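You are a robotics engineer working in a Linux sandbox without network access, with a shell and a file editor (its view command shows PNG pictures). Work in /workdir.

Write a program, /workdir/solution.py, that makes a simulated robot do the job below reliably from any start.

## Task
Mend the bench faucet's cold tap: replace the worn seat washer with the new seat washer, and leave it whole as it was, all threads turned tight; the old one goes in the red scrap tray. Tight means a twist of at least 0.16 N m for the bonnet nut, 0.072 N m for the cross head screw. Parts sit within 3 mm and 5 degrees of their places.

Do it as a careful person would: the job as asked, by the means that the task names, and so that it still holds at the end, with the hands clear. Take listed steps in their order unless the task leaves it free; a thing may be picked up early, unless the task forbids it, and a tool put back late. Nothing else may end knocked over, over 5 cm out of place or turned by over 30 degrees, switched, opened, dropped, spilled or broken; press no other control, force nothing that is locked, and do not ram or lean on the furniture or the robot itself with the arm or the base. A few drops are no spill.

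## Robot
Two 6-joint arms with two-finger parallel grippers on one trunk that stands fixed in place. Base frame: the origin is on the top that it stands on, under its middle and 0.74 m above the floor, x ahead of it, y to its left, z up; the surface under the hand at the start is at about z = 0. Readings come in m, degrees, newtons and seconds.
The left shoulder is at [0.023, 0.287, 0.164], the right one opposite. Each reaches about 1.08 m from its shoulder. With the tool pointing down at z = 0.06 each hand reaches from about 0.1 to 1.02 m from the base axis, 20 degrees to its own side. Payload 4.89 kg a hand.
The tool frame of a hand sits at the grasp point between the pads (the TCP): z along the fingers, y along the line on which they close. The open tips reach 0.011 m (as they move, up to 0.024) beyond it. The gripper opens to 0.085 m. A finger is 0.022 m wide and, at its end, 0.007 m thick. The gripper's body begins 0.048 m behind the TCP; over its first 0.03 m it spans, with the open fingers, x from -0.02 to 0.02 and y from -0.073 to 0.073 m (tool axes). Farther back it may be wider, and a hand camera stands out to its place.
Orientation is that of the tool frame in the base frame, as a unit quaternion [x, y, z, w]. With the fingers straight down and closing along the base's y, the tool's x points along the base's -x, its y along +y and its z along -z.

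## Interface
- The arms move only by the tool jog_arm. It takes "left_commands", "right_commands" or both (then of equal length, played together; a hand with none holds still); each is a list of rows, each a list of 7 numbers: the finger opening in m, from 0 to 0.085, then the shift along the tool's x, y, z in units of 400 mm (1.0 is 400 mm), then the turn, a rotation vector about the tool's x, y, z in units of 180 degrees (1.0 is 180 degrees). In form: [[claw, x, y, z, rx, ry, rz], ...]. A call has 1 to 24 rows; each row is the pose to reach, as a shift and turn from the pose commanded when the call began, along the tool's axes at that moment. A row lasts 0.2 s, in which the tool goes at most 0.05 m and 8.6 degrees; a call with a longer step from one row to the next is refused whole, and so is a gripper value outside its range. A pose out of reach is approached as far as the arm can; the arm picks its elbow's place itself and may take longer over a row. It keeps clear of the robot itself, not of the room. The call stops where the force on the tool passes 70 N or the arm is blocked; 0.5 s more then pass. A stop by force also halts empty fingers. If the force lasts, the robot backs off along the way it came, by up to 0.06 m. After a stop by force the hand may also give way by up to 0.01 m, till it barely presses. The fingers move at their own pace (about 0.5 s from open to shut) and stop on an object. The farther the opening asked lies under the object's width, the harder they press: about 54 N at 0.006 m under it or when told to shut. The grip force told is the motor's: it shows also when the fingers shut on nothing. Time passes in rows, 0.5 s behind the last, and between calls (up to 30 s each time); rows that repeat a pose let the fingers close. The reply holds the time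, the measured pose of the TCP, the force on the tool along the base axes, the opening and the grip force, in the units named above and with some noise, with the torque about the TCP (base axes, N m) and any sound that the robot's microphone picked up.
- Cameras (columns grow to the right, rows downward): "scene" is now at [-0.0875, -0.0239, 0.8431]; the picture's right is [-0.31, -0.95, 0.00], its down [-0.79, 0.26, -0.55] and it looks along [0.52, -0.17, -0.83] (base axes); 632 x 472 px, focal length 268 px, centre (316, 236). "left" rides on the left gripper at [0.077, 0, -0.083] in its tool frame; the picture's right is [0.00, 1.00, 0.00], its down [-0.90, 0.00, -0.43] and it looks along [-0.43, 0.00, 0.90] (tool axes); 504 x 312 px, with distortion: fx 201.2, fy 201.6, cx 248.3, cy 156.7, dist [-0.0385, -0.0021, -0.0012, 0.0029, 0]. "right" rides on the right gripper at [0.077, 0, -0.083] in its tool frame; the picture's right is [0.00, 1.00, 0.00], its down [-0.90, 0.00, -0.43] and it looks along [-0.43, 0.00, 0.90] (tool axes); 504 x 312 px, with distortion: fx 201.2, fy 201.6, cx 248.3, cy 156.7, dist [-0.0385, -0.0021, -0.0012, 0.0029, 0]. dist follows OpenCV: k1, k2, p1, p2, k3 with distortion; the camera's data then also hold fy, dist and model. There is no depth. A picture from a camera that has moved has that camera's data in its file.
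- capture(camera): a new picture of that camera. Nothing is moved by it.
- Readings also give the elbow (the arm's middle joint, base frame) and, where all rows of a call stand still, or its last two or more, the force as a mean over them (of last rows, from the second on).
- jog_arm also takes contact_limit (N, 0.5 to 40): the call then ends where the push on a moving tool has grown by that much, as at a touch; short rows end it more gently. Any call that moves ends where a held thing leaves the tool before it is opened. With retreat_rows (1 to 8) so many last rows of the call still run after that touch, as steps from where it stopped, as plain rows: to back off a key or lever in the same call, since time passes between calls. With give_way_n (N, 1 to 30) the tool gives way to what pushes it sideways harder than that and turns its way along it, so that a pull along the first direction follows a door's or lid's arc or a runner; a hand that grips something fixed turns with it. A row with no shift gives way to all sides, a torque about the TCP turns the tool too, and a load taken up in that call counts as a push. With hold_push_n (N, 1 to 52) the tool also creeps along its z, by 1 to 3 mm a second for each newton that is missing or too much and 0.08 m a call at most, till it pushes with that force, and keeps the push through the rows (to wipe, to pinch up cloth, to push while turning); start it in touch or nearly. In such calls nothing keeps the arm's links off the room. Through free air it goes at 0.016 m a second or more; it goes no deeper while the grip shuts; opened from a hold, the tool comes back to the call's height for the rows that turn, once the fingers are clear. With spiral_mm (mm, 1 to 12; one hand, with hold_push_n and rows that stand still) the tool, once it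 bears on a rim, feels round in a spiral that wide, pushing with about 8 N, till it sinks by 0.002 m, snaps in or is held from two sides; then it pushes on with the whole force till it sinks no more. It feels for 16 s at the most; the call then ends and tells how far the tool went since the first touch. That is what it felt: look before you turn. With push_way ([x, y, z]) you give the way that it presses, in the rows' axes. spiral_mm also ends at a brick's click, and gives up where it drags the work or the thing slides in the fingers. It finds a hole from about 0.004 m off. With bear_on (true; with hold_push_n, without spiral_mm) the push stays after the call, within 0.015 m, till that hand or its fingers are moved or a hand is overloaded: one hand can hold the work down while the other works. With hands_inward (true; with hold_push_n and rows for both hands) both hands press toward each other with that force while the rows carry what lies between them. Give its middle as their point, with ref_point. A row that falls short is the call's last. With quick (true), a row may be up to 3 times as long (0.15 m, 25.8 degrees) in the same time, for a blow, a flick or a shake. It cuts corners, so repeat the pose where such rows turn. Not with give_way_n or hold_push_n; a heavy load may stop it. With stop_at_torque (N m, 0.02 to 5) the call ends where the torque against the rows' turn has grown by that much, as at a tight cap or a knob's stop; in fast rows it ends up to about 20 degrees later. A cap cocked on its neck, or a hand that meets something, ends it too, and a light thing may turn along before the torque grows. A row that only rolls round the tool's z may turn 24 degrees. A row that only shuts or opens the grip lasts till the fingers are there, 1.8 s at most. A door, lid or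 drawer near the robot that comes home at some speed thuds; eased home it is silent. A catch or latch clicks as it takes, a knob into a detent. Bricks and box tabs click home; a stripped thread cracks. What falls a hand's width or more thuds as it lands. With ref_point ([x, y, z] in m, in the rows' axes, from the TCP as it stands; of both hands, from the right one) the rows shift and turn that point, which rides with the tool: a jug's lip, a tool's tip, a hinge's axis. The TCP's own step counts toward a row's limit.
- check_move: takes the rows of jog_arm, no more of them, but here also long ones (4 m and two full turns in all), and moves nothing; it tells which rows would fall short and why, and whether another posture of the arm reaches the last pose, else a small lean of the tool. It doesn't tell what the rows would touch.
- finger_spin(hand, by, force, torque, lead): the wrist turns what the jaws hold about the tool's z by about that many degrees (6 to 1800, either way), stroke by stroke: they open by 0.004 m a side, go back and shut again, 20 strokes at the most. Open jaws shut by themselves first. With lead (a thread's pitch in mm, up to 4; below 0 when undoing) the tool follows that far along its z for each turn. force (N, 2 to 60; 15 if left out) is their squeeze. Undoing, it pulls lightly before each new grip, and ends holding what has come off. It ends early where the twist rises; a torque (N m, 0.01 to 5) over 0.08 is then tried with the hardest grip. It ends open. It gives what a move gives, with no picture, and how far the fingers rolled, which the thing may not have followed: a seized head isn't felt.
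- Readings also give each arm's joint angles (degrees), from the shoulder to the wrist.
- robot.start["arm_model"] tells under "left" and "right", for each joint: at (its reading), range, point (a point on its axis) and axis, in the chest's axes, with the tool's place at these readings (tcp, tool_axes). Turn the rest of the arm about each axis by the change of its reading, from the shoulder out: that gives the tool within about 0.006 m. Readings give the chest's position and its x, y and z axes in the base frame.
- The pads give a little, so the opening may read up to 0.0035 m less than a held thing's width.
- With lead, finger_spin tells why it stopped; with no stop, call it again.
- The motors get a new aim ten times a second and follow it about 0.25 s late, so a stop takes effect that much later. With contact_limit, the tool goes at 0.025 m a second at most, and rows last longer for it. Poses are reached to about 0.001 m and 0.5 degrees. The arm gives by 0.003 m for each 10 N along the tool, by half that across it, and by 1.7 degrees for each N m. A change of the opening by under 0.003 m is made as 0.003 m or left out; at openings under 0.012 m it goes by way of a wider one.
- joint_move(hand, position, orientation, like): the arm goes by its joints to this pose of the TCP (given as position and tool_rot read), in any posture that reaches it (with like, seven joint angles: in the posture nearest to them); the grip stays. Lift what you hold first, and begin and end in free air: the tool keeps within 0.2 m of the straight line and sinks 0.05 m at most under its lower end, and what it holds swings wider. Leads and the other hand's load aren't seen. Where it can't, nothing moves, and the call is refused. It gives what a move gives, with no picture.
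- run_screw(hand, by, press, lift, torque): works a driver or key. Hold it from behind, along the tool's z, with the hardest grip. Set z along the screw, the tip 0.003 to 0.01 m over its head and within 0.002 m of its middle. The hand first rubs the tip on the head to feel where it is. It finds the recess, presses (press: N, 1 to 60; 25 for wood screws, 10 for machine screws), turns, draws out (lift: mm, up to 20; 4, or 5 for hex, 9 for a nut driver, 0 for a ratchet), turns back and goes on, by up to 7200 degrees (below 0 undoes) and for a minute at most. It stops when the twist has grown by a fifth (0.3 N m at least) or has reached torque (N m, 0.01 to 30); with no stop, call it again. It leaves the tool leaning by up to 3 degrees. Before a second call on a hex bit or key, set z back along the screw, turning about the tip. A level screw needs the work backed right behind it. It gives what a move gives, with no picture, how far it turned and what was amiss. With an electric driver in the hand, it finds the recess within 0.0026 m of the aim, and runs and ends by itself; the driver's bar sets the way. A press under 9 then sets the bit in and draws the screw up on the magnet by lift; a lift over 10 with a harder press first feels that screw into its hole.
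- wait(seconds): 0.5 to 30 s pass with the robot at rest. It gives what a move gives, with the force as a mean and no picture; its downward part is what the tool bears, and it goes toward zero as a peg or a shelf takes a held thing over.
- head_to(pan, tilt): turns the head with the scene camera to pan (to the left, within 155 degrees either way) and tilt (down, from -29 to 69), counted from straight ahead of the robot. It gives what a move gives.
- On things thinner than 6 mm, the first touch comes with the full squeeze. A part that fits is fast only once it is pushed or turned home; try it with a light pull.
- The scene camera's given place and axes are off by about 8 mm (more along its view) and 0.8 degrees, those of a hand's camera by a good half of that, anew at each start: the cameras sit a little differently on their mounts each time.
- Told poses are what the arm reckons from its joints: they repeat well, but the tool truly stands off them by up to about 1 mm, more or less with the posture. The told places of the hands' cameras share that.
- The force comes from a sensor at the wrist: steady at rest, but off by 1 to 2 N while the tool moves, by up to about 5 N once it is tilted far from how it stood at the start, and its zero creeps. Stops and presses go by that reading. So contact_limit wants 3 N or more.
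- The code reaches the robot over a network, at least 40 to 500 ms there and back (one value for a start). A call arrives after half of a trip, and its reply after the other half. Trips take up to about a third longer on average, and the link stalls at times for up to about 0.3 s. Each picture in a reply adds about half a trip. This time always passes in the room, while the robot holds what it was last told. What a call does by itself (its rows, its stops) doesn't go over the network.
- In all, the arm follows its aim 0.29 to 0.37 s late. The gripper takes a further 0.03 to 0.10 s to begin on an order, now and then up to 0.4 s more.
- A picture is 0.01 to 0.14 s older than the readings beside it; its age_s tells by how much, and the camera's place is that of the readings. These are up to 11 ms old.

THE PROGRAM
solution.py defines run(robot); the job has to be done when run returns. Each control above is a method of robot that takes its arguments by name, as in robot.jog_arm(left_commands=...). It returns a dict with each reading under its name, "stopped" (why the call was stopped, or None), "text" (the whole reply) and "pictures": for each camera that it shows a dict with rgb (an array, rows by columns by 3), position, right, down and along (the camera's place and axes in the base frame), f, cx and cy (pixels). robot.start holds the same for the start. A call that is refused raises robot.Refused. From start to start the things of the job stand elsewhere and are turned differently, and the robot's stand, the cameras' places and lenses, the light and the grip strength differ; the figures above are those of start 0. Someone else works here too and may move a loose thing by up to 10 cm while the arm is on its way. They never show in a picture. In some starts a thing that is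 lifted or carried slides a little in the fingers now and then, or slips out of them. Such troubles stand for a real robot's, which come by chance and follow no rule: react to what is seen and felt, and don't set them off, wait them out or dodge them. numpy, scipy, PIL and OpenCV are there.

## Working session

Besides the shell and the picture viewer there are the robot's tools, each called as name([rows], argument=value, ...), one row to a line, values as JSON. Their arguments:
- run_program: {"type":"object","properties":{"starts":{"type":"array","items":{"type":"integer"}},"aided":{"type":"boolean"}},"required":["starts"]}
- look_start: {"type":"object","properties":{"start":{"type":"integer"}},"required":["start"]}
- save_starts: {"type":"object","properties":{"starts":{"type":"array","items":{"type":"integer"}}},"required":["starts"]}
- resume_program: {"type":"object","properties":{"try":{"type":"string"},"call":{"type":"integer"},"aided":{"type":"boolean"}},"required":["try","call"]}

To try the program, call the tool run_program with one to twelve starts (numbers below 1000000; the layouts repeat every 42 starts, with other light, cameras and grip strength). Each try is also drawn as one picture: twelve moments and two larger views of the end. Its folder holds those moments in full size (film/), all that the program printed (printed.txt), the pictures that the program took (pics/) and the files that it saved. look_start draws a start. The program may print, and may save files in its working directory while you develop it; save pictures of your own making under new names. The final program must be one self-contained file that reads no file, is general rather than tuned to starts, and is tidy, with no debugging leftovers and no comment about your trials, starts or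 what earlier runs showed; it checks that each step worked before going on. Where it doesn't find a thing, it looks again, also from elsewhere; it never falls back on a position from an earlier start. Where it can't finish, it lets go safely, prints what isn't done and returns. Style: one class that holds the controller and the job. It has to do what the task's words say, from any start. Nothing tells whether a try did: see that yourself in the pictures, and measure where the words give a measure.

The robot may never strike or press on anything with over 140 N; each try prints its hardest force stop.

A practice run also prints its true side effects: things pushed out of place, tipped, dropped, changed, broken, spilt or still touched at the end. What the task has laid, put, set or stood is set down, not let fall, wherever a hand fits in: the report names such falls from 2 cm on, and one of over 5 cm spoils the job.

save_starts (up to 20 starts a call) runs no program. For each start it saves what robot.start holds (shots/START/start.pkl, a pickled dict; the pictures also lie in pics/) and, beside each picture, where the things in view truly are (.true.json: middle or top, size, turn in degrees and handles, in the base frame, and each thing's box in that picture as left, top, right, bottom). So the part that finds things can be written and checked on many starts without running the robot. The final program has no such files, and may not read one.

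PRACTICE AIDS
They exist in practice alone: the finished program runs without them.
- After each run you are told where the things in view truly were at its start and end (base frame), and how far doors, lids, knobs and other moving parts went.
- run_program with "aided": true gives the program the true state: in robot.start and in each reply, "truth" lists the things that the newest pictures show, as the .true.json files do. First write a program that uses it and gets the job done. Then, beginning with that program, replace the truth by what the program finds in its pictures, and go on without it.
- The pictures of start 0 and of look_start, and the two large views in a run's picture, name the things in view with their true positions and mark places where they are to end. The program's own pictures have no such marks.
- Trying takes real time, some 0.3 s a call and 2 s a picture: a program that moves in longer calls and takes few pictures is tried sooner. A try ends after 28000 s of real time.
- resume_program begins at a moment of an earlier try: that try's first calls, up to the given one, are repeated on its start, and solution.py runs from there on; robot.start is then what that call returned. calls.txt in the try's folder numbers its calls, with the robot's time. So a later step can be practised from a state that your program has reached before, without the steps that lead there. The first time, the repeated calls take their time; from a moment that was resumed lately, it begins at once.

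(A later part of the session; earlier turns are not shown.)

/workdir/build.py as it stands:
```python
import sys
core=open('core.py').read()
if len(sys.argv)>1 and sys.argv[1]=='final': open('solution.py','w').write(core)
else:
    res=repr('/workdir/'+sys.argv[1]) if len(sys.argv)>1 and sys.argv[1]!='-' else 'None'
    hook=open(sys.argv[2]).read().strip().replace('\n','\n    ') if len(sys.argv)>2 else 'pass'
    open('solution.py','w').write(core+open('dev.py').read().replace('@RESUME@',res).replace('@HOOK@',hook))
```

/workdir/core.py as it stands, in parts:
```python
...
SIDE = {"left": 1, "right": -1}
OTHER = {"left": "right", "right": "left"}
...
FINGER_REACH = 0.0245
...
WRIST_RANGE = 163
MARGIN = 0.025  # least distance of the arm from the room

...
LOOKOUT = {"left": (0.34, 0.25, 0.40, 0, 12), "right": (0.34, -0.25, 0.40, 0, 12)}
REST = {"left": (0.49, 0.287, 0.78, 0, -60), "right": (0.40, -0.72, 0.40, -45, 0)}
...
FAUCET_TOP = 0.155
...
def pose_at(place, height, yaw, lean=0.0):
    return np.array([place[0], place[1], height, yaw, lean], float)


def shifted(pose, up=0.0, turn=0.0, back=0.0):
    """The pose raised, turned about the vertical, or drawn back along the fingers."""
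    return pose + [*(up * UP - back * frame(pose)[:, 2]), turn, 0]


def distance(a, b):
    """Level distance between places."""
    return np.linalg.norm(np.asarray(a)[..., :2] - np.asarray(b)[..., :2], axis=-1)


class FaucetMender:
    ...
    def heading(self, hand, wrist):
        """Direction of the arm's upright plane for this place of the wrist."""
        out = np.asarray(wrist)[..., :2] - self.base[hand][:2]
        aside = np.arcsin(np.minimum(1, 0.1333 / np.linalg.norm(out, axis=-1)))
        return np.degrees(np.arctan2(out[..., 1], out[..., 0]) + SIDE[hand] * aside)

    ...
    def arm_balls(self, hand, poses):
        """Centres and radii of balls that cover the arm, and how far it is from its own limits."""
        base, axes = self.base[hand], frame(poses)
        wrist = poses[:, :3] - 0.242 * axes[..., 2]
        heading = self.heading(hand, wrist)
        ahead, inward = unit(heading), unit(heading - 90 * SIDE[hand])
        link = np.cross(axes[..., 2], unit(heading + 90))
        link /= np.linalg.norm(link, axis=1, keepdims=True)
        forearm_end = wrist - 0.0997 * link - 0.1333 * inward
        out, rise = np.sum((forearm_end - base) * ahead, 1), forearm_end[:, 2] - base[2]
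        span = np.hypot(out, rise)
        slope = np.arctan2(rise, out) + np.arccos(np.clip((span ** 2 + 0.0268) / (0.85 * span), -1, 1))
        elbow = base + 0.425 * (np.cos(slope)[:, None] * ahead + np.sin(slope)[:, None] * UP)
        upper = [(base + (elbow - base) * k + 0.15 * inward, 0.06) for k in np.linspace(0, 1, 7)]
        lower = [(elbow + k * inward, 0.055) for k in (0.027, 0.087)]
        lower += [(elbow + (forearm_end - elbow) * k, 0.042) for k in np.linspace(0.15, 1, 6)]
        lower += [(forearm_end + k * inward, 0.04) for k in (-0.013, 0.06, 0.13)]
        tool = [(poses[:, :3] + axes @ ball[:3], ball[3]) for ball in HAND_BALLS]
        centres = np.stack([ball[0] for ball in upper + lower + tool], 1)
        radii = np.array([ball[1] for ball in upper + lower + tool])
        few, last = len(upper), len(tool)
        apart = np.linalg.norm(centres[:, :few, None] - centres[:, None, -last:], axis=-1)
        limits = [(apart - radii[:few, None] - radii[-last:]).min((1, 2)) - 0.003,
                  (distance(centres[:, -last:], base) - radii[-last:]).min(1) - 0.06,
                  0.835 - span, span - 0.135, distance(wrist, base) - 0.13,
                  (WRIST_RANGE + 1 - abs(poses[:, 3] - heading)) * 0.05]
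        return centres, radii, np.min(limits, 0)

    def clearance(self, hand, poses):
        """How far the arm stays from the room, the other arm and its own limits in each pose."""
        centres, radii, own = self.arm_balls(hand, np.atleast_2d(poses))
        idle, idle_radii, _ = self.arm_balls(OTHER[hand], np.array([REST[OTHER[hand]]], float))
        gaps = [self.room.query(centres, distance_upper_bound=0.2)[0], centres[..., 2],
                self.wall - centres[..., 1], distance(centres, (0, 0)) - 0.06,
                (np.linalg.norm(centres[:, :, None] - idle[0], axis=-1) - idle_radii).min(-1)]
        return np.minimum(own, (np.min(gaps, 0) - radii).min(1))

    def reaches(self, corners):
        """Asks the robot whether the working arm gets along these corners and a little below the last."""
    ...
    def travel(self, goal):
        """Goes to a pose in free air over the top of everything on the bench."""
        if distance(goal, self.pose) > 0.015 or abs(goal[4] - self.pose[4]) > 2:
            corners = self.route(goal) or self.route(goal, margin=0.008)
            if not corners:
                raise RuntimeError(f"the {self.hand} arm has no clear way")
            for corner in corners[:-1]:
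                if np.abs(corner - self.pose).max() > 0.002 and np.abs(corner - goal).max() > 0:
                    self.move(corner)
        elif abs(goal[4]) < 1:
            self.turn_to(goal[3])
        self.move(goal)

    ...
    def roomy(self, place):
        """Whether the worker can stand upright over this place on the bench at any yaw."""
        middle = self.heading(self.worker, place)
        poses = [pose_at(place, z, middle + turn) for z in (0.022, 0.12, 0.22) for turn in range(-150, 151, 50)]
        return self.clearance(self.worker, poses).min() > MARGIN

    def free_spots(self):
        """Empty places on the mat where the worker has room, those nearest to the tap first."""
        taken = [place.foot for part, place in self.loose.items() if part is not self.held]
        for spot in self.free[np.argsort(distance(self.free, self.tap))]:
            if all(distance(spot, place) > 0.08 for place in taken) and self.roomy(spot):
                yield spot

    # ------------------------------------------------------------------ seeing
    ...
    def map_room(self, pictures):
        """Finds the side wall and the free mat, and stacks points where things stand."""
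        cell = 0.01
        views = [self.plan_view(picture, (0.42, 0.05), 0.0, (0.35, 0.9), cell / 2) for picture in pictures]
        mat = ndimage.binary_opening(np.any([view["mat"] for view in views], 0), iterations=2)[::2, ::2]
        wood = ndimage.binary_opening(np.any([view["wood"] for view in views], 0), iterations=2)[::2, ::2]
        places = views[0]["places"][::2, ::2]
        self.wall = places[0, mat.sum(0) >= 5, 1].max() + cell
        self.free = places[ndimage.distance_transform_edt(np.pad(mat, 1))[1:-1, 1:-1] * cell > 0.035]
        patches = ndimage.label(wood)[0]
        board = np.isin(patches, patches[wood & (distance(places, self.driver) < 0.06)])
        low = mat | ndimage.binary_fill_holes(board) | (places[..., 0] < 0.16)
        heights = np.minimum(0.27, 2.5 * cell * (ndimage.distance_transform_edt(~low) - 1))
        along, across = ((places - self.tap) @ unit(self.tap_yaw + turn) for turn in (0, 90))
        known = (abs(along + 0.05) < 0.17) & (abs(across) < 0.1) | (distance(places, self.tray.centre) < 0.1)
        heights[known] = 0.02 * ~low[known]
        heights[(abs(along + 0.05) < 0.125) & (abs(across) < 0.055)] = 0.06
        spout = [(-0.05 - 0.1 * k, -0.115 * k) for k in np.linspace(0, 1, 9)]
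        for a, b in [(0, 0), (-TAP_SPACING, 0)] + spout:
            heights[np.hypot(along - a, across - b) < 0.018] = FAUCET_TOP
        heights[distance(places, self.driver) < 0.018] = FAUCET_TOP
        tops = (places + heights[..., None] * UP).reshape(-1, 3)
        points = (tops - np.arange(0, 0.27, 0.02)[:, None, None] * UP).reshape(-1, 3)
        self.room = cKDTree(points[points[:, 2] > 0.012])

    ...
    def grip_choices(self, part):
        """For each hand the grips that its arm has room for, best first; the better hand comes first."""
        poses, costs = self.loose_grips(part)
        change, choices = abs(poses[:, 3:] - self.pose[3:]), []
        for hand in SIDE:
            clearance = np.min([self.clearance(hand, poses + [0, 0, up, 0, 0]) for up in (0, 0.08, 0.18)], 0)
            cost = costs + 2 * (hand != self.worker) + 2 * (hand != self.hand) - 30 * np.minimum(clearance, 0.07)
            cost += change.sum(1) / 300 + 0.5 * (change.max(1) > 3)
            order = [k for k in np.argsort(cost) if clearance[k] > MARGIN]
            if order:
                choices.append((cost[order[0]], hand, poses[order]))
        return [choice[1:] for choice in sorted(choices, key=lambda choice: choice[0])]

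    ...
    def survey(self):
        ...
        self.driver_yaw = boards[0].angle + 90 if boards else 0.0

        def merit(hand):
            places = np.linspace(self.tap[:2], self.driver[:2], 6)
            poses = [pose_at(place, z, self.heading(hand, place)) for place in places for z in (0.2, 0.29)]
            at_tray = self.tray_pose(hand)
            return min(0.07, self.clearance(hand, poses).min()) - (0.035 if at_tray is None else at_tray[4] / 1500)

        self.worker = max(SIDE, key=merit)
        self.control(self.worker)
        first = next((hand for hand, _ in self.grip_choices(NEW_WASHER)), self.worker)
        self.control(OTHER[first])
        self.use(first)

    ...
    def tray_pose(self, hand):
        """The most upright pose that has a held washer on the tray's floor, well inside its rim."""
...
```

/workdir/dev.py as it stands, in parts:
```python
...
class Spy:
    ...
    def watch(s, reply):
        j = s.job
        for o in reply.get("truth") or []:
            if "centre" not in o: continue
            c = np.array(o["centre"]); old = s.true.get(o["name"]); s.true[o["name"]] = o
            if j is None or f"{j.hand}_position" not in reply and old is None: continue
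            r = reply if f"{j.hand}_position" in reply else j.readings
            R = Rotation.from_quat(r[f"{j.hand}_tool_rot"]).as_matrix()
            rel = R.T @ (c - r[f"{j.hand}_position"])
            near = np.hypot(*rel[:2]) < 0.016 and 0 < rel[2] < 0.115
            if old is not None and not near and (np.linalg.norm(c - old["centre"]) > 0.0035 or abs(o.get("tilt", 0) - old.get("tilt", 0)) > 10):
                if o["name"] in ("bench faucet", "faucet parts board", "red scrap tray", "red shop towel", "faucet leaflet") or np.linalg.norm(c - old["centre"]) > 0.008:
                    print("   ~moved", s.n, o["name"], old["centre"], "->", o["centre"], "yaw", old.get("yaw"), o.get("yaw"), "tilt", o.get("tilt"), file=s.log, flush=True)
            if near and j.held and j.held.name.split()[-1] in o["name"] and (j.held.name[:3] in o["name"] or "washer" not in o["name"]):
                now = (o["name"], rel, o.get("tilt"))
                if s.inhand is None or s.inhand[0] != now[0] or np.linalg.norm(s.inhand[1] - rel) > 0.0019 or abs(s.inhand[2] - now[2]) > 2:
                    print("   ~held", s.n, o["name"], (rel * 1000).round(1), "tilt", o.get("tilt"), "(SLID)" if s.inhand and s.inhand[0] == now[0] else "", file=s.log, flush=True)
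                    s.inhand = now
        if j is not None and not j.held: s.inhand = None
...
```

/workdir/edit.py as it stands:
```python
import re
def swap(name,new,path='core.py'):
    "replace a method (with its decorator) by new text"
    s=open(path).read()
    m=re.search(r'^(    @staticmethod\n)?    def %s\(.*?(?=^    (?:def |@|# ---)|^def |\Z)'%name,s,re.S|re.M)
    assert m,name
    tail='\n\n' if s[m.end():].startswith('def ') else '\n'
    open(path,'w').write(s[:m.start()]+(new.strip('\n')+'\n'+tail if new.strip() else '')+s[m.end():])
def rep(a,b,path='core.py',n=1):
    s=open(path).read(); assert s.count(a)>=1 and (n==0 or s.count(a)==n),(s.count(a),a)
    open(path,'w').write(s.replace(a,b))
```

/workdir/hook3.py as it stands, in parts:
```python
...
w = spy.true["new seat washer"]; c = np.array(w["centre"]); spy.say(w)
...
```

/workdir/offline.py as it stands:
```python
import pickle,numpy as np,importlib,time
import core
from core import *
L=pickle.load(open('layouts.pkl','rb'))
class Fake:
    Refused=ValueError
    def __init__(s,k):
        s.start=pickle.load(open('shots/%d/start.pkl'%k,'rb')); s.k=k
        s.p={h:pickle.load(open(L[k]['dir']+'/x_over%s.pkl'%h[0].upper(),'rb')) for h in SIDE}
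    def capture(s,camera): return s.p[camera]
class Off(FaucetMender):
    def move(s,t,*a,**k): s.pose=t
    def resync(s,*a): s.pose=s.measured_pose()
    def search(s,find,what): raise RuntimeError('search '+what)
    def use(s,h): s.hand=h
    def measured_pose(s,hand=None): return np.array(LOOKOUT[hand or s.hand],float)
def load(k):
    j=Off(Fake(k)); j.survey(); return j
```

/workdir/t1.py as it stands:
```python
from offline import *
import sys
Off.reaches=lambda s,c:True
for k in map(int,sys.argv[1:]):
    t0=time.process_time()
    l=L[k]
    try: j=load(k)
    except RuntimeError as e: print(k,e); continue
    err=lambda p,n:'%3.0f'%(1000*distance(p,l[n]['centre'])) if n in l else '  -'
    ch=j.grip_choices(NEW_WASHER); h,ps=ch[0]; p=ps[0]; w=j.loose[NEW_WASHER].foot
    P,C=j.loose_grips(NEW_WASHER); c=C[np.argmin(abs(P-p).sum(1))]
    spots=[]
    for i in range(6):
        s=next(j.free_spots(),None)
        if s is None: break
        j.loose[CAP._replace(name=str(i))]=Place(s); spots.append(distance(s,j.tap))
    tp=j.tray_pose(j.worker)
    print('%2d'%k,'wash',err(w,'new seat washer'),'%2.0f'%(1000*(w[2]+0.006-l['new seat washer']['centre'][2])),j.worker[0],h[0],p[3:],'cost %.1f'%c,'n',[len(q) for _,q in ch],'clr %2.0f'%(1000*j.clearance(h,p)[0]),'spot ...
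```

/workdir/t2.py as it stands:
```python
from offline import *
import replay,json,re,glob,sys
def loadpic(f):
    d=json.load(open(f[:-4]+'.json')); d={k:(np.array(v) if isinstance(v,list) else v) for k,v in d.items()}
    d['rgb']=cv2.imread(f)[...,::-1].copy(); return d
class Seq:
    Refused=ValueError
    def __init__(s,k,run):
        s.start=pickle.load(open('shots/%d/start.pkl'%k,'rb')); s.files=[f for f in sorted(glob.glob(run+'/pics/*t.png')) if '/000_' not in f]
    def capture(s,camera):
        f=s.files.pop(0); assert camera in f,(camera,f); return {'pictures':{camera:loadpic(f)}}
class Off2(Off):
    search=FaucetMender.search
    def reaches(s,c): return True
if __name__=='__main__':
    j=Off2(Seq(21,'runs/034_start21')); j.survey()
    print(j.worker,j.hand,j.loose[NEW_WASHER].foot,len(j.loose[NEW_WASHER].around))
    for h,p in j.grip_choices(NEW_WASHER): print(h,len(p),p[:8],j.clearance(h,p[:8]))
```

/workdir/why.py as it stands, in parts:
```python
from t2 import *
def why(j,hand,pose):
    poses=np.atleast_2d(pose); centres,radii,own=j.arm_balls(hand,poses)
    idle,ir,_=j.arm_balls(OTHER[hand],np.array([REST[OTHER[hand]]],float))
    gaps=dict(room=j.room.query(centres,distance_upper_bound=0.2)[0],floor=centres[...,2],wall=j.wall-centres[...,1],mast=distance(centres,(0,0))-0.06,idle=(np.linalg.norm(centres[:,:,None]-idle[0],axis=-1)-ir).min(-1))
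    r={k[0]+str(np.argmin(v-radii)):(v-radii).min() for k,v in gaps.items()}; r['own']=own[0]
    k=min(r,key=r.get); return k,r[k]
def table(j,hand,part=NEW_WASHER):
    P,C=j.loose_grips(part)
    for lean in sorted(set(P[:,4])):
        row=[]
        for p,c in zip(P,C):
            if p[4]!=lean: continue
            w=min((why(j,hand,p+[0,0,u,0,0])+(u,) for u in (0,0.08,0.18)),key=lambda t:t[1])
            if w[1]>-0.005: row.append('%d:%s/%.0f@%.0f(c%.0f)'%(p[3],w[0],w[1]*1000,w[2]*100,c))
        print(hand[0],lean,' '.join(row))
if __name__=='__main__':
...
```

```bash
cd /workdir && cp core.py old/core_038a.py && python - <<'E'
from edit import *
rep('MARGIN = 0.025  # least distance of the arm from the room','MARGIN = 0.025  # distance that the arm keeps from the room where it can\nLEAST_MARGIN = 0.01')
swap('clearance','''
    def clearance(self, hand, poses):
        """How far the arm stays from the room and from the robot itself in each pose."""
        centres, radii, own = self.arm_balls(hand, np.atleast_2d(poses))
        idle, idle_radii, _ = self.arm_balls(OTHER[hand], np.array([REST[OTHER[hand]]], float))
        gaps = [self.room.query(centres, distance_upper_bound=0.2)[0], centres[..., 2],
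                self.wall - centres[..., 1], distance(centres, (0, 0)) - 0.045,
                (np.linalg.norm(centres[:, :, None] - idle[0], axis=-1) - idle_radii).min(-1)]
        return np.minimum(own, (np.min(gaps, 0) - radii).min(1))
''')
swap('route','''
    def route(self, goal, *onward):
        """Corners of a clear way to the goal, up, across and down, and on from there. None if there is none."""
        level = FAUCET_TOP + 0.03 + (self.held.hang if self.held else FINGER_REACH)
        above = [shifted(pose, up=max(0, level - pose[2])) for pose in (self.pose, goal)]
        detours = [[pose_at(LOOKOUT[self.hand][:2] + np.array(shift), level + 0.02, (self.pose[3] + goal[3]) / 2)]
                   for shift in ((0.02, 0), (0.02, -0.2 * SIDE[self.hand]))]
        ways = []
        for detour in [[]] + detours:
            corners = [above[0], *detour, above[1], goal, *onward]
            poses = np.concatenate([np.linspace(a, b, 9)[1:] for a, b in zip(corners, corners[1:])])
            ways.append((min(MARGIN, self.clearance(self.hand, poses).min()) - 0.003 * len(detour), corners))
        ways.sort(key=lambda way: -way[0])
        return next((corners for room, corners in ways if room > 0.7 * LEAST_MARGIN and self.reaches(corners)), None)
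''')
rep('corners = self.route(goal) or self.route(goal, margin=0.008)','corners = self.route(goal)')
rep('''            cost += change.sum(1) / 300 + 0.5 * (change.max(1) > 3)
            order = [k for k in np.argsort(cost) if clearance[k] > MARGIN]''','''            cost += 500 * np.maximum(0, MARGIN - clearance) + change.sum(1) / 300 + 0.5 * (change.max(1) > 3)
            order = [k for k in np.argsort(cost) if clearance[k] > LEAST_MARGIN]''')
rep('0.835 - span, span - 0.135,','0.835 - span, span - 0.14,')
swap('free_spots','''
    def free_spots(self):
        """Empty places on the mat where the worker has room, those nearest to the tap first."""
        taken = [place.foot for part, place in self.loose.items() if part is not self.held]
        spots = sorted(self.free, key=lambda spot: distance(spot, self.tap))
        return (spot for spot in spots if all(distance(spot, place) > 0.075 for place in taken))
''')
rep('''        self.worker = max(SIDE, key=merit)
''','''        self.worker = max(SIDE, key=merit)
        self.free = [spot for spot in self.free if distance(spot, self.tap) < 0.55 and self.roomy(spot)]
''')
rep('''self.free = places[ndimage.distance_transform_edt(np.pad(mat, 1))[1:-1, 1:-1] * cell > 0.035]''','''self.free = places[ndimage.distance_transform_edt(np.pad(mat, 1))[1:-1, 1:-1] * cell > 0.035][::2]''')
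E
python t1.py $(seq 0 41); python t2.py; ls runs/034_start29 runs/034_start29/film; tail -12 runs/034_start29/x_log.txt
```

```text
 0 wash   7 -1 l r [-90.   0.] cost -0.5 n [64, 35] clr 37 spots 6 0.18 tray 0.0 3.3s
 1 wash   1  0 r r [-50.   0.] cost -1.5 n [183, 185] clr 70 spots 6 0.26 tray 0.0 3.2s
 2 wash   7  0 r r [-80.   0.] cost -1.5 n [153, 151] clr 49 spots 6 0.25 tray 0.0 3.3s
3 search faucet
 4 wash   7  0 l l [ 0. 15.] cost 0.6 n [58, 3] clr 25 spots 6 0.22 tray 0.0 3.1s
 5 wash   8  0 l l [ 0. 15.] cost 0.6 n [96, 6] clr 55 spots 6 0.24 tray 0.0 3.3s
 6 wash   6  0 l l [-30.  15.] cost 0.6 n [49, 16] clr 29 spots 6 0.21 tray 0.0 3.2s
 7 wash   7  0 r r [-50.   0.] cost -1.5 n [184, 179] clr 72 spots 6 0.26 tray 0.0 3.3s
 8 wash   9  0 l l [0. 0.] cost -1.5 n [144, 159] clr 42 spots 6 0.27 tray 12.0 3.4s
 9 wash   6  0 r r [10.  0.] cost -1.5 n [138, 82] clr 56 spots 6 0.24 tray 12.0 3.0s
10 wash   8  0 l l [ 0. 25.] cost 1.0 n [46, 9] clr 40 spots 6 0.17 tray 0.0 3.4s
11 search faucet
12 wash  12  0 l l [ 0. 15.] cost 0.6 n [75, 14] clr 37 spots 6 0.18 tray 0.0 3.4s
13 wash  10  0 r r [-70.   0.] cost -1.5 n [99, 73] clr 25 spots 6 0.23 tray 0.0 3.1s
14 wash   3  0 l l [-60.  25.] cost 1.0 n [77, 36] clr 65 spots 6 0.23 tray 12.0 3.4s
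15 wash   5  0 r r [170. -25.] cost 2.2 n [15, 70] clr 28 spots 6 0.21 tray 0.0 3.0s
16 wash   6  0 r r [0. 0.] cost -1.5 n [143, 133] clr 50 spots 6 0.26 tray 12.0 3.1s
17 wash   7  0 l l [-40.  25.] cost 1.0 n [75, 51] clr 70 spots 6 0.22 tray 0.0 3.1s
18 wash   3  0 r r [-10.   0.] cost -1.5 n [172, 91] clr 59 spots 6 0.26 tray 0.0 3.0s
19 wash   4  0 l l [-40.  35.] cost 1.4 n [47, 13] clr 68 spots 6 0.24 tray 0.0 3.0s
20 wash   8  0 r r [-20.   0.] cost -1.5 n [167, 86] clr 42 spots 6 0.27 tray 0.0 3.0s
21 search faucet
22 wash   2  0 r r [0. 0.] cost -1.5 n [187, 169] clr 70 spots 6 0.24 tray 0.0 3.0s
23 wash   1  0 l l [ 0. 25.] cost 1.0 n [76, 11] clr 64 spots 6 0.16 tray 0.0 3.3s
24 wash   6 -1 r r [80.  0.] cost -0.1 n [189, 99] clr 62 spots 6 0.26 tray 0.0 3.1s
25 wash   4  0 l l [-30.  25.] cost 1.0 n [72, 32] clr 73 spots 6 0.20 tray 0.0 3.4s
26 wash   7  0 r r [20.  0.] cost -1.5 n [112, 86] clr 27 spots 6 0.33 tray 12.0 2.9s
27 wash  12  0 r r [-40.   0.] cost -1.5 n [129, 80] clr 44 spots 6 0.33 tray 0.0 2.8s
28 wash   5  0 r r [120.   0.] cost -1.5 n [131, 69] clr 44 spots 6 0.25 tray 0.0 3.3s
29 wash   9 -1 l l [ 0. 25.] cost 1.5 n [77, 53] clr 28 spots 6 0.24 tray 12.0 3.5s
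30 wash   7  0 r r [-10.   0.] cost -1.5 n [154, 69] clr 28 spots 6 0.36 tray 0.0 3.0s
31 wash   7  0 l l [-20.  35.] cost 1.4 n [38, 8] clr 35 spots 6 0.27 tray 0.0 3.0s
32 wash   6  0 l l [60. 15.] cost 0.6 n [63, 1] clr 31 spots 6 0.17 tray 0.0 3.2s
33 wash   6  0 l l [-50.  35.] cost 1.4 n [84, 8] clr 56 spots 6 0.17 tray 0.0 3.2s
34 wash   3  0 l l [0. 0.] cost -1.5 n [169, 166] clr 43 spots 6 0.22 tray 12.0 3.5s
35 wash   9  0 l l [ 0. 45.] cost 1.8 n [27, 2] clr 45 spots 6 0.17 tray 0.0 3.3s
36 wash  10  0 l l [-30.  15.] cost 0.6 n [50, 15] clr 32 spots 6 0.17 tray 0.0 3.5s
37 wash   8  0 r r [-50.  15.] cost 0.6 n [64, 78] clr 26 spots 6 0.23 tray 0.0 3.4s
38 wash   9  0 l l [ 0. 15.] cost 0.6 n [80, 26] clr 28 spots 6 0.30 tray 0.0 3.1s
39 wash   8  0 l l [-10.  25.] cost 1.0 n [42, 16] clr 45 spots 6 0.22 tray 0.0 3.3s
40 wash   4  0 l l [-50.  25.] cost 1.0 n [71, 57] clr 76 spots 6 0.20 tray 0.0 3.3s
41 wash   6  0 r r [20.  0.] cost -1.5 n [154, 60] clr 55 spots 6 0.21 tray 0.0 2.9s
left left [0.1922 0.4315 0.009 ] 0
left 19 [[  0.1983   0.4338   0.0369  20.      35.    ]
 [  0.1978   0.4348   0.0369  30.      35.    ]
 [  0.199    0.4435   0.0336  60.      55.    ]
 [  0.1952   0.4321   0.0374  10.      25.    ]
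 [  0.1952   0.4321   0.0374 190.     -25.    ]
 [  0.1953   0.4315   0.0374   0.      25.    ]
 [  0.1986   0.4392   0.0356  50.      45.    ]
 [  0.1986   0.4327   0.0369  10.      35.    ]] [0.0285 0.0272 0.03   0.0221 0.0263 0.0205 0.0215 0.0196]
right 3 [[  0.2051   0.4268   0.0336 -20.      55.    ]
 [  0.2057   0.4291   0.0336 -10.      55.    ]
 [  0.2041   0.4247   0.0336 -30.      55.    ]] [0.0179 0.0153 0.0117]
runs/034_start29:
calls.txt
film
film.png
pics
printed.txt
solution.py
x_ck104.pkl
x_ck119.pkl
x_ck20.pkl
x_ck84.pkl
x_log.txt

runs/034_start29/film:
00_0s.png
01_24s.png
02_49s.png
03_76s.png
04_100s.png
05_133s.png
06_173s.png
07_218s.png
08_272s.png
09_344s.png
10_428s.png
11_525s.png
218  508.3 l   290.3  -107.8  131.1  -64.1  -0.1 F  -0.2  -0.2   0.2 Tz  0.00 g 54.7  0N move<settle<grip_at_tap<take_off_handle  
219  510.4 l   290.3  -107.9  131.3  -63.8   0.0 F   0.2  -0.6   0.1 Tz  0.00 g 39.6 42N set_fingers<close_on<grip_at_tap<take_off_handle  
220  513.4 l   290.2  -107.6  139.8  -63.8  -0.1 F  -0.4  -0.2  -1.2 Tz -0.01 g 39.6 42N pull_free<take_off_handle  
   ~held 220 fluted cold handle [ 0.6  0.1 14.8] tilt 0 
221  517.6 l   290.4  -107.5  193.7  -63.8  -0.1 F  -0.1  -0.4  -1.8 Tz -0.01 g 39.6 42N feel<pull_free<take_off_handle  
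222  519.6 l   290.6  -107.4  224.1  -63.8   0.1 F   0.1  -0.2  -1.5 Tz  0.00 g 39.6 42N move<travel<set_down<park<take_off_handle  
223  521.6 l   380.2  -239.8  223.7  -63.8   0.2 F  -1.0   0.4  -0.4 Tz  0.00 g  0.0 31N move<travel<set_down<park<take_off_handle thud STOP
   !! 223 stopped in row 5 (left hand): the held thing left the tool; the commanded pose is now the measured one
   ~moved 223 fluted cold handle [0.29, -0.107, 0.209] -> [0.42, -0.167, 0.022] yaw -64.0 125.0 tilt 88
224  523.6 l   380.3  -239.8  223.6  -63.9  -0.1 F  -0.6   0.6  -0.2 Tz  0.00 g 12.1  0N set_fingers<let_go_safely  
   ~moved 224 fluted cold handle [0.42, -0.167, 0.022] -> [0.496, -0.15, 0.02] yaw 125.0 -6.0 tilt 90
225  525.0 l   380.3  -239.8  223.6  -63.9  -0.1 F  -0.6   0.6  -0.1 Tz  0.02 g 12.1  0N feel<let_go_safely  
```

```bash
cd /workdir && cat > t3.py <<'E'
from offline import *
import sys
Off.reaches=lambda s,c:True
for k in map(int,sys.argv[1:]):
    try: j=load(k)
    except RuntimeError as e: continue
    out=[]
    for hand in SIDE:
        places=np.linspace(j.tap[:2],j.driver[:2],6)
        poses=[pose_at(place,z,j.heading(hand,place)) for place in places for z in (0.2,0.29)]
        t=j.tray_pose(hand)
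        tap=[pose_at(j.tap,z,j.heading(hand,j.tap)+y) for z in (0.118,0.18,0.25) for y in range(-150,151,30)]
        out.append('%s way %3.0f tap %3.0f tray %s'%(hand[0],1000*j.clearance(hand,poses).min(),1000*j.clearance(hand,tap).min(),t if t is None else '%d/%2.0f'%(t[4],1000*j.clearance(hand,t)[0])))
    print(k,j.worker[0],' | '.join(out))
E
python t3.py $(seq 0 41)
```

```text
0 l l way  74 tap   8 tray 0/30 | r way  21 tap   8 tray 0/58
1 r l way  90 tap   9 tray 12/27 | r way  65 tap   8 tray 0/28
2 r l way  80 tap   8 tray 24/31 | r way  77 tap   8 tray 0/30
4 l l way  90 tap   8 tray 0/27 | r way  12 tap   8 tray 0/49
5 l l way  90 tap   8 tray 0/47 | r way -27 tap   8 tray 0/58
6 l l way  53 tap   8 tray 0/58 | r way -96 tap   8 tray 0/58
7 r l way  90 tap   8 tray 12/27 | r way  64 tap   8 tray 0/46
8 l l way  90 tap   8 tray 12/29 | r way  41 tap   8 tray 0/54
9 r l way  56 tap   8 tray None | r way  79 tap   8 tray 12/39
10 l l way  34 tap   8 tray 0/58 | r way -84 tap   8 tray 0/58
12 l l way  91 tap   8 tray 0/29 | r way  15 tap   8 tray 0/58
13 r l way  42 tap   8 tray 24/26 | r way  74 tap   9 tray 0/35
14 l l way  90 tap   8 tray 12/29 | r way  48 tap   9 tray 0/29
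15 r l way  90 tap   9 tray None | r way  43 tap   8 tray 0/30
16 r l way  90 tap   8 tray 24/29 | r way  78 tap   8 tray 12/53
17 l l way  90 tap   8 tray 0/26 | r way  35 tap   8 tray 0/58
18 r l way  10 tap -16 tray 24/27 | r way  90 tap   8 tray 0/46
19 l l way  61 tap   8 tray 0/43 | r way -34 tap   8 tray 0/58
20 r l way  66 tap   8 tray 24/25 | r way  90 tap   8 tray 0/31
22 r l way  88 tap   8 tray 24/29 | r way  81 tap   8 tray 0/28
23 l l way  82 tap   8 tray 0/25 | r way -17 tap   8 tray 0/58
24 r l way  61 tap   9 tray None | r way  90 tap   8 tray 0/29
25 l l way  79 tap   8 tray 0/46 | r way  -6 tap   8 tray 0/58
26 r l way  73 tap   8 tray None | r way  81 tap   8 tray 12/49
27 r l way  52 tap   8 tray 24/28 | r way  90 tap   8 tray 0/26
28 r l way  55 tap   8 tray None | r way  90 tap   8 tray 0/35
29 l l way  90 tap   8 tray 12/32 | r way  43 tap   8 tray 0/48
30 r l way  29 tap   8 tray 24/28 | r way  90 tap   8 tray 0/27
31 l l way  90 tap   9 tray 0/37 | r way  -1 tap   8 tray 0/58
32 l l way  -6 tap   8 tray 0/57 | r way -80 tap   8 tray 0/58
33 l l way  22 tap   8 tray 0/52 | r way -111 tap   8 tray 0/58
34 l l way  90 tap   8 tray 12/30 | r way  43 tap   8 tray 0/46
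35 l l way  43 tap   9 tray 0/57 | r way -93 tap   8 tray 0/58
36 l l way  19 tap   8 tray 0/58 | r way -56 tap   9 tray 0/58
37 r l way  90 tap   8 tray 12/27 | r way  69 tap   8 tray 0/29
38 l l way  90 tap   8 tray 0/30 | r way  30 tap   8 tray 0/40
39 l l way  59 tap   8 tray 0/58 | r way -44 tap   8 tray 0/58
40 l l way  90 tap   8 tray 0/27 | r way  17 tap   8 tray 0/41
41 r l way  18 tap -18 tray None | r way  90 tap   8 tray 0/27
```

View /workdir/runs/034_start29/film.png

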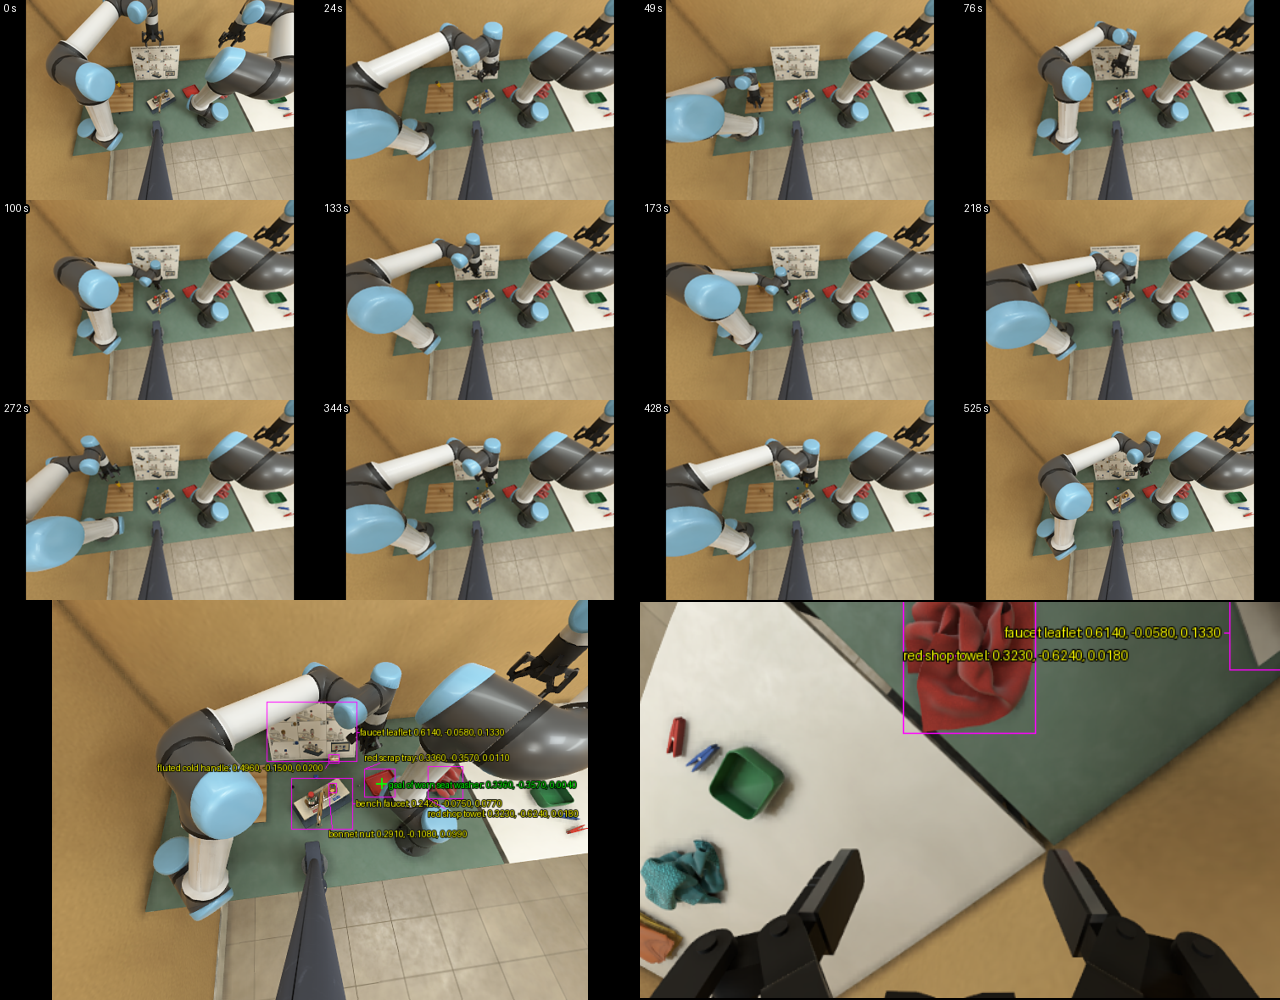

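```bash
cd /workdir && sed -i 's/distance(centres,(0,0))-0.06/distance(centres,(0,0))-0.045/' why.py && cat > t4.py <<'E'
from why import *
Off.reaches=lambda s,c:True
for k in (32,33,36,10):
    j=load(k); hand='left'
    print(k,j.tap,j.driver,distance(j.driver,j.base[hand]),j.wall)
    for place in np.linspace(j.tap[:2],j.driver[:2],6):
        print('  ',place.round(3),[(w[0],round(w[1]*1000)) for z in (0.124,0.2,0.29) for w in [why(j,hand,pose_at(place,z,j.heading(hand,place)))]])
E
python t4.py
```

```text
32 [0.3193 0.1112 0.    ] [0.3939 0.4664 0.105 ] 0.3371362159762316 0.8400000000000015
   [0.319 0.111] [('r23', 21), ('r23', 92), ('f0', 104)]
   [0.334 0.182] [('r24', 15), ('r24', 90), ('r0', 103)]
   [0.349 0.253] [('r24', 28), ('r0', 69), ('r0', 69)]
   [0.364 0.324] [('r0', 34), ('r0', 34), ('r0', 34)]
   [0.379 0.395] [('r0', 6), ('r0', 6), ('r0', 6)]
   [0.394 0.466] [('r0', -6), ('r0', -6), ('r0', -6)]
33 [0.3324 0.0855 0.    ] [0.4306 0.4875 0.105 ] 0.3767859629209064 0.8500000000000015
   [0.332 0.086] [('r23', 18), ('r23', 91), ('f0', 104)]
   [0.352 0.166] [('r24', 14), ('r24', 90), ('f0', 104)]
   [0.372 0.246] [('r24', 23), ('r24', 93), ('r0', 102)]
   [0.391 0.327] [('r0', 66), ('r0', 66), ('r0', 66)]
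   [0.411 0.407] [('r23', 32), ('r0', 37), ('r0', 37)]
   [0.431 0.488] [('r0', 22), ('r0', 22), ('r0', 22)]
36 [0.3315 0.1237 0.    ] [0.4135 0.4308 0.105 ] 0.35361918110167523 0.8100000000000015
   [0.331 0.124] [('r24', 24), ('r24', 93), ('f0', 104)]
   [0.348 0.185] [('r24', 14), ('r24', 90), ('r0', 93)]
   [0.364 0.247] [('r24', 36), ('r0', 65), ('r0', 65)]
   [0.381 0.308] [('r0', 41), ('r0', 41), ('r0', 41)]
   [0.397 0.369] [('r23', 18), ('r0', 24), ('r0', 24)]
   [0.413 0.431] [('r0', 19), ('r0', 19), ('r0', 19)]
10 [0.2862 0.1148 0.    ] [0.3705 0.4784 0.105 ] 0.3160771561850079 0.8400000000000015
   [0.286 0.115] [('r24', 25), ('r24', 94), ('f0', 104)]
   [0.303 0.187] [('r24', 17), ('r0', 76), ('r0', 76)]
   [0.32 0.26] [('r0', 46), ('r0', 46), ('r0', 46)]
   [0.337 0.333] [('r0', 34), ('r0', 34), ('r0', 34)]
   [0.354 0.406] [('r23', 28), ('r0', 46), ('r0', 46)]
   [0.371 0.478] [('r23', 25), ('r0', 55), ('r0', 55)]
```

```bash
cd /workdir && python - <<'E'
from edit import *
rep('if room > 0.7 * LEAST_MARGIN and self.reaches(corners))','if room > 0 and self.reaches(corners))')
rep('heights[np.hypot(along - a, across - b) < 0.018] = FAUCET_TOP','heights[np.hypot(along - a, across - b) < (0.008 if b else 0.018)] = FAUCET_TOP')
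rep('spout = [(-0.05 - 0.1 * k, -0.115 * k) for k in np.linspace(0, 1, 9)]','spout = [(-0.05 - 0.1 * k, -0.115 * k) for k in np.linspace(0, 1, 17)]')
rep('upper = [(base + (elbow - base) * k + 0.15 * inward, 0.06) for k in np.linspace(0, 1, 7)]','upper = [(base + (elbow - base) * k + 0.145 * inward, 0.06) for k in np.linspace(0, 1, 7)]')
rep('np.linalg.norm(c - old["centre"]) > 0.0035 or','np.linalg.norm(c - old["centre"]) > (0.0015 if o["name"] == "bench faucet" else 0.0035) or','dev.py')
E
python t4.py | head -8; python build.py; cat hook1.py | head -20
```

```text
32 [0.3193 0.1112 0.    ] [0.3939 0.4664 0.105 ] 0.3371362159762316 0.8400000000000015
   [0.319 0.111] [('r23', 21), ('r23', 92), ('f0', 104)]
   [0.334 0.182] [('r24', 15), ('r24', 90), ('f0', 104)]
   [0.349 0.253] [('r24', 28), ('r0', 81), ('r0', 81)]
   [0.364 0.324] [('r0', 48), ('r0', 48), ('r0', 48)]
   [0.379 0.395] [('r0', 23), ('r0', 23), ('r0', 23)]
   [0.394 0.466] [('r0', 12), ('r0', 12), ('r0', 12)]
33 [0.3324 0.0855 0.    ] [0.4306 0.4875 0.105 ] 0.3767859629209064 0.8500000000000015
def probe(label, gap, z, dx=0, dy=0):
    yaw = job.yaws_at(job.tap, job.tap_yaw, 180)[0]
    job.hover_over_tap(yaw); job.set_fingers(gap)
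    s = job.touch_down(pose_at(job.tap + dx * unit(yaw) + dy * unit(yaw + 90), z + FINGER_REACH, yaw), 0.015, 0.02)
    spy.say("PROBE", label, "gap", gap, "tip z %.1f" % ((z + s) * 1000), "reading gap", job.reading("finger_gap"))
    job.rise(0.03)
def held_probe(label, part, dys):
    yaw = job.yaws_at(job.tap, job.tap_yaw, 180)[0]
    for dy in dys:
        s = job.touch_down(job.over_tap(part, yaw) + [*(dy * unit(yaw + 90)), 0, 0], 0.014, 0.003)
        spy.say("HELD", label, "dy", dy, "standing %.1f" % (s * 1000)); job.move(job.over_tap(part, yaw, 0.014) + [*(dy * unit(yaw + 90)), 0, 0])
probe("stem top", 0.0, 0.135)
probe("nut top", 0.018, 0.122)
job.take_off_nut()
yaw = job.yaws_at(job.tap, job.tap_yaw, 180)[0]
probe("stem top", 0.0, 0.135)
job.grip_at_tap(CARTRIDGE, yaw); spy.say("cartridge gap", job.reading("finger_gap")); spy.say("pull", job.pull_free(28))
held_probe("cartridge", CARTRIDGE, (0.005, 0.003, 0.002, 0.0015, 0.001, 0))
job.park()
probe("washer top", 0.0, 0.101)
```

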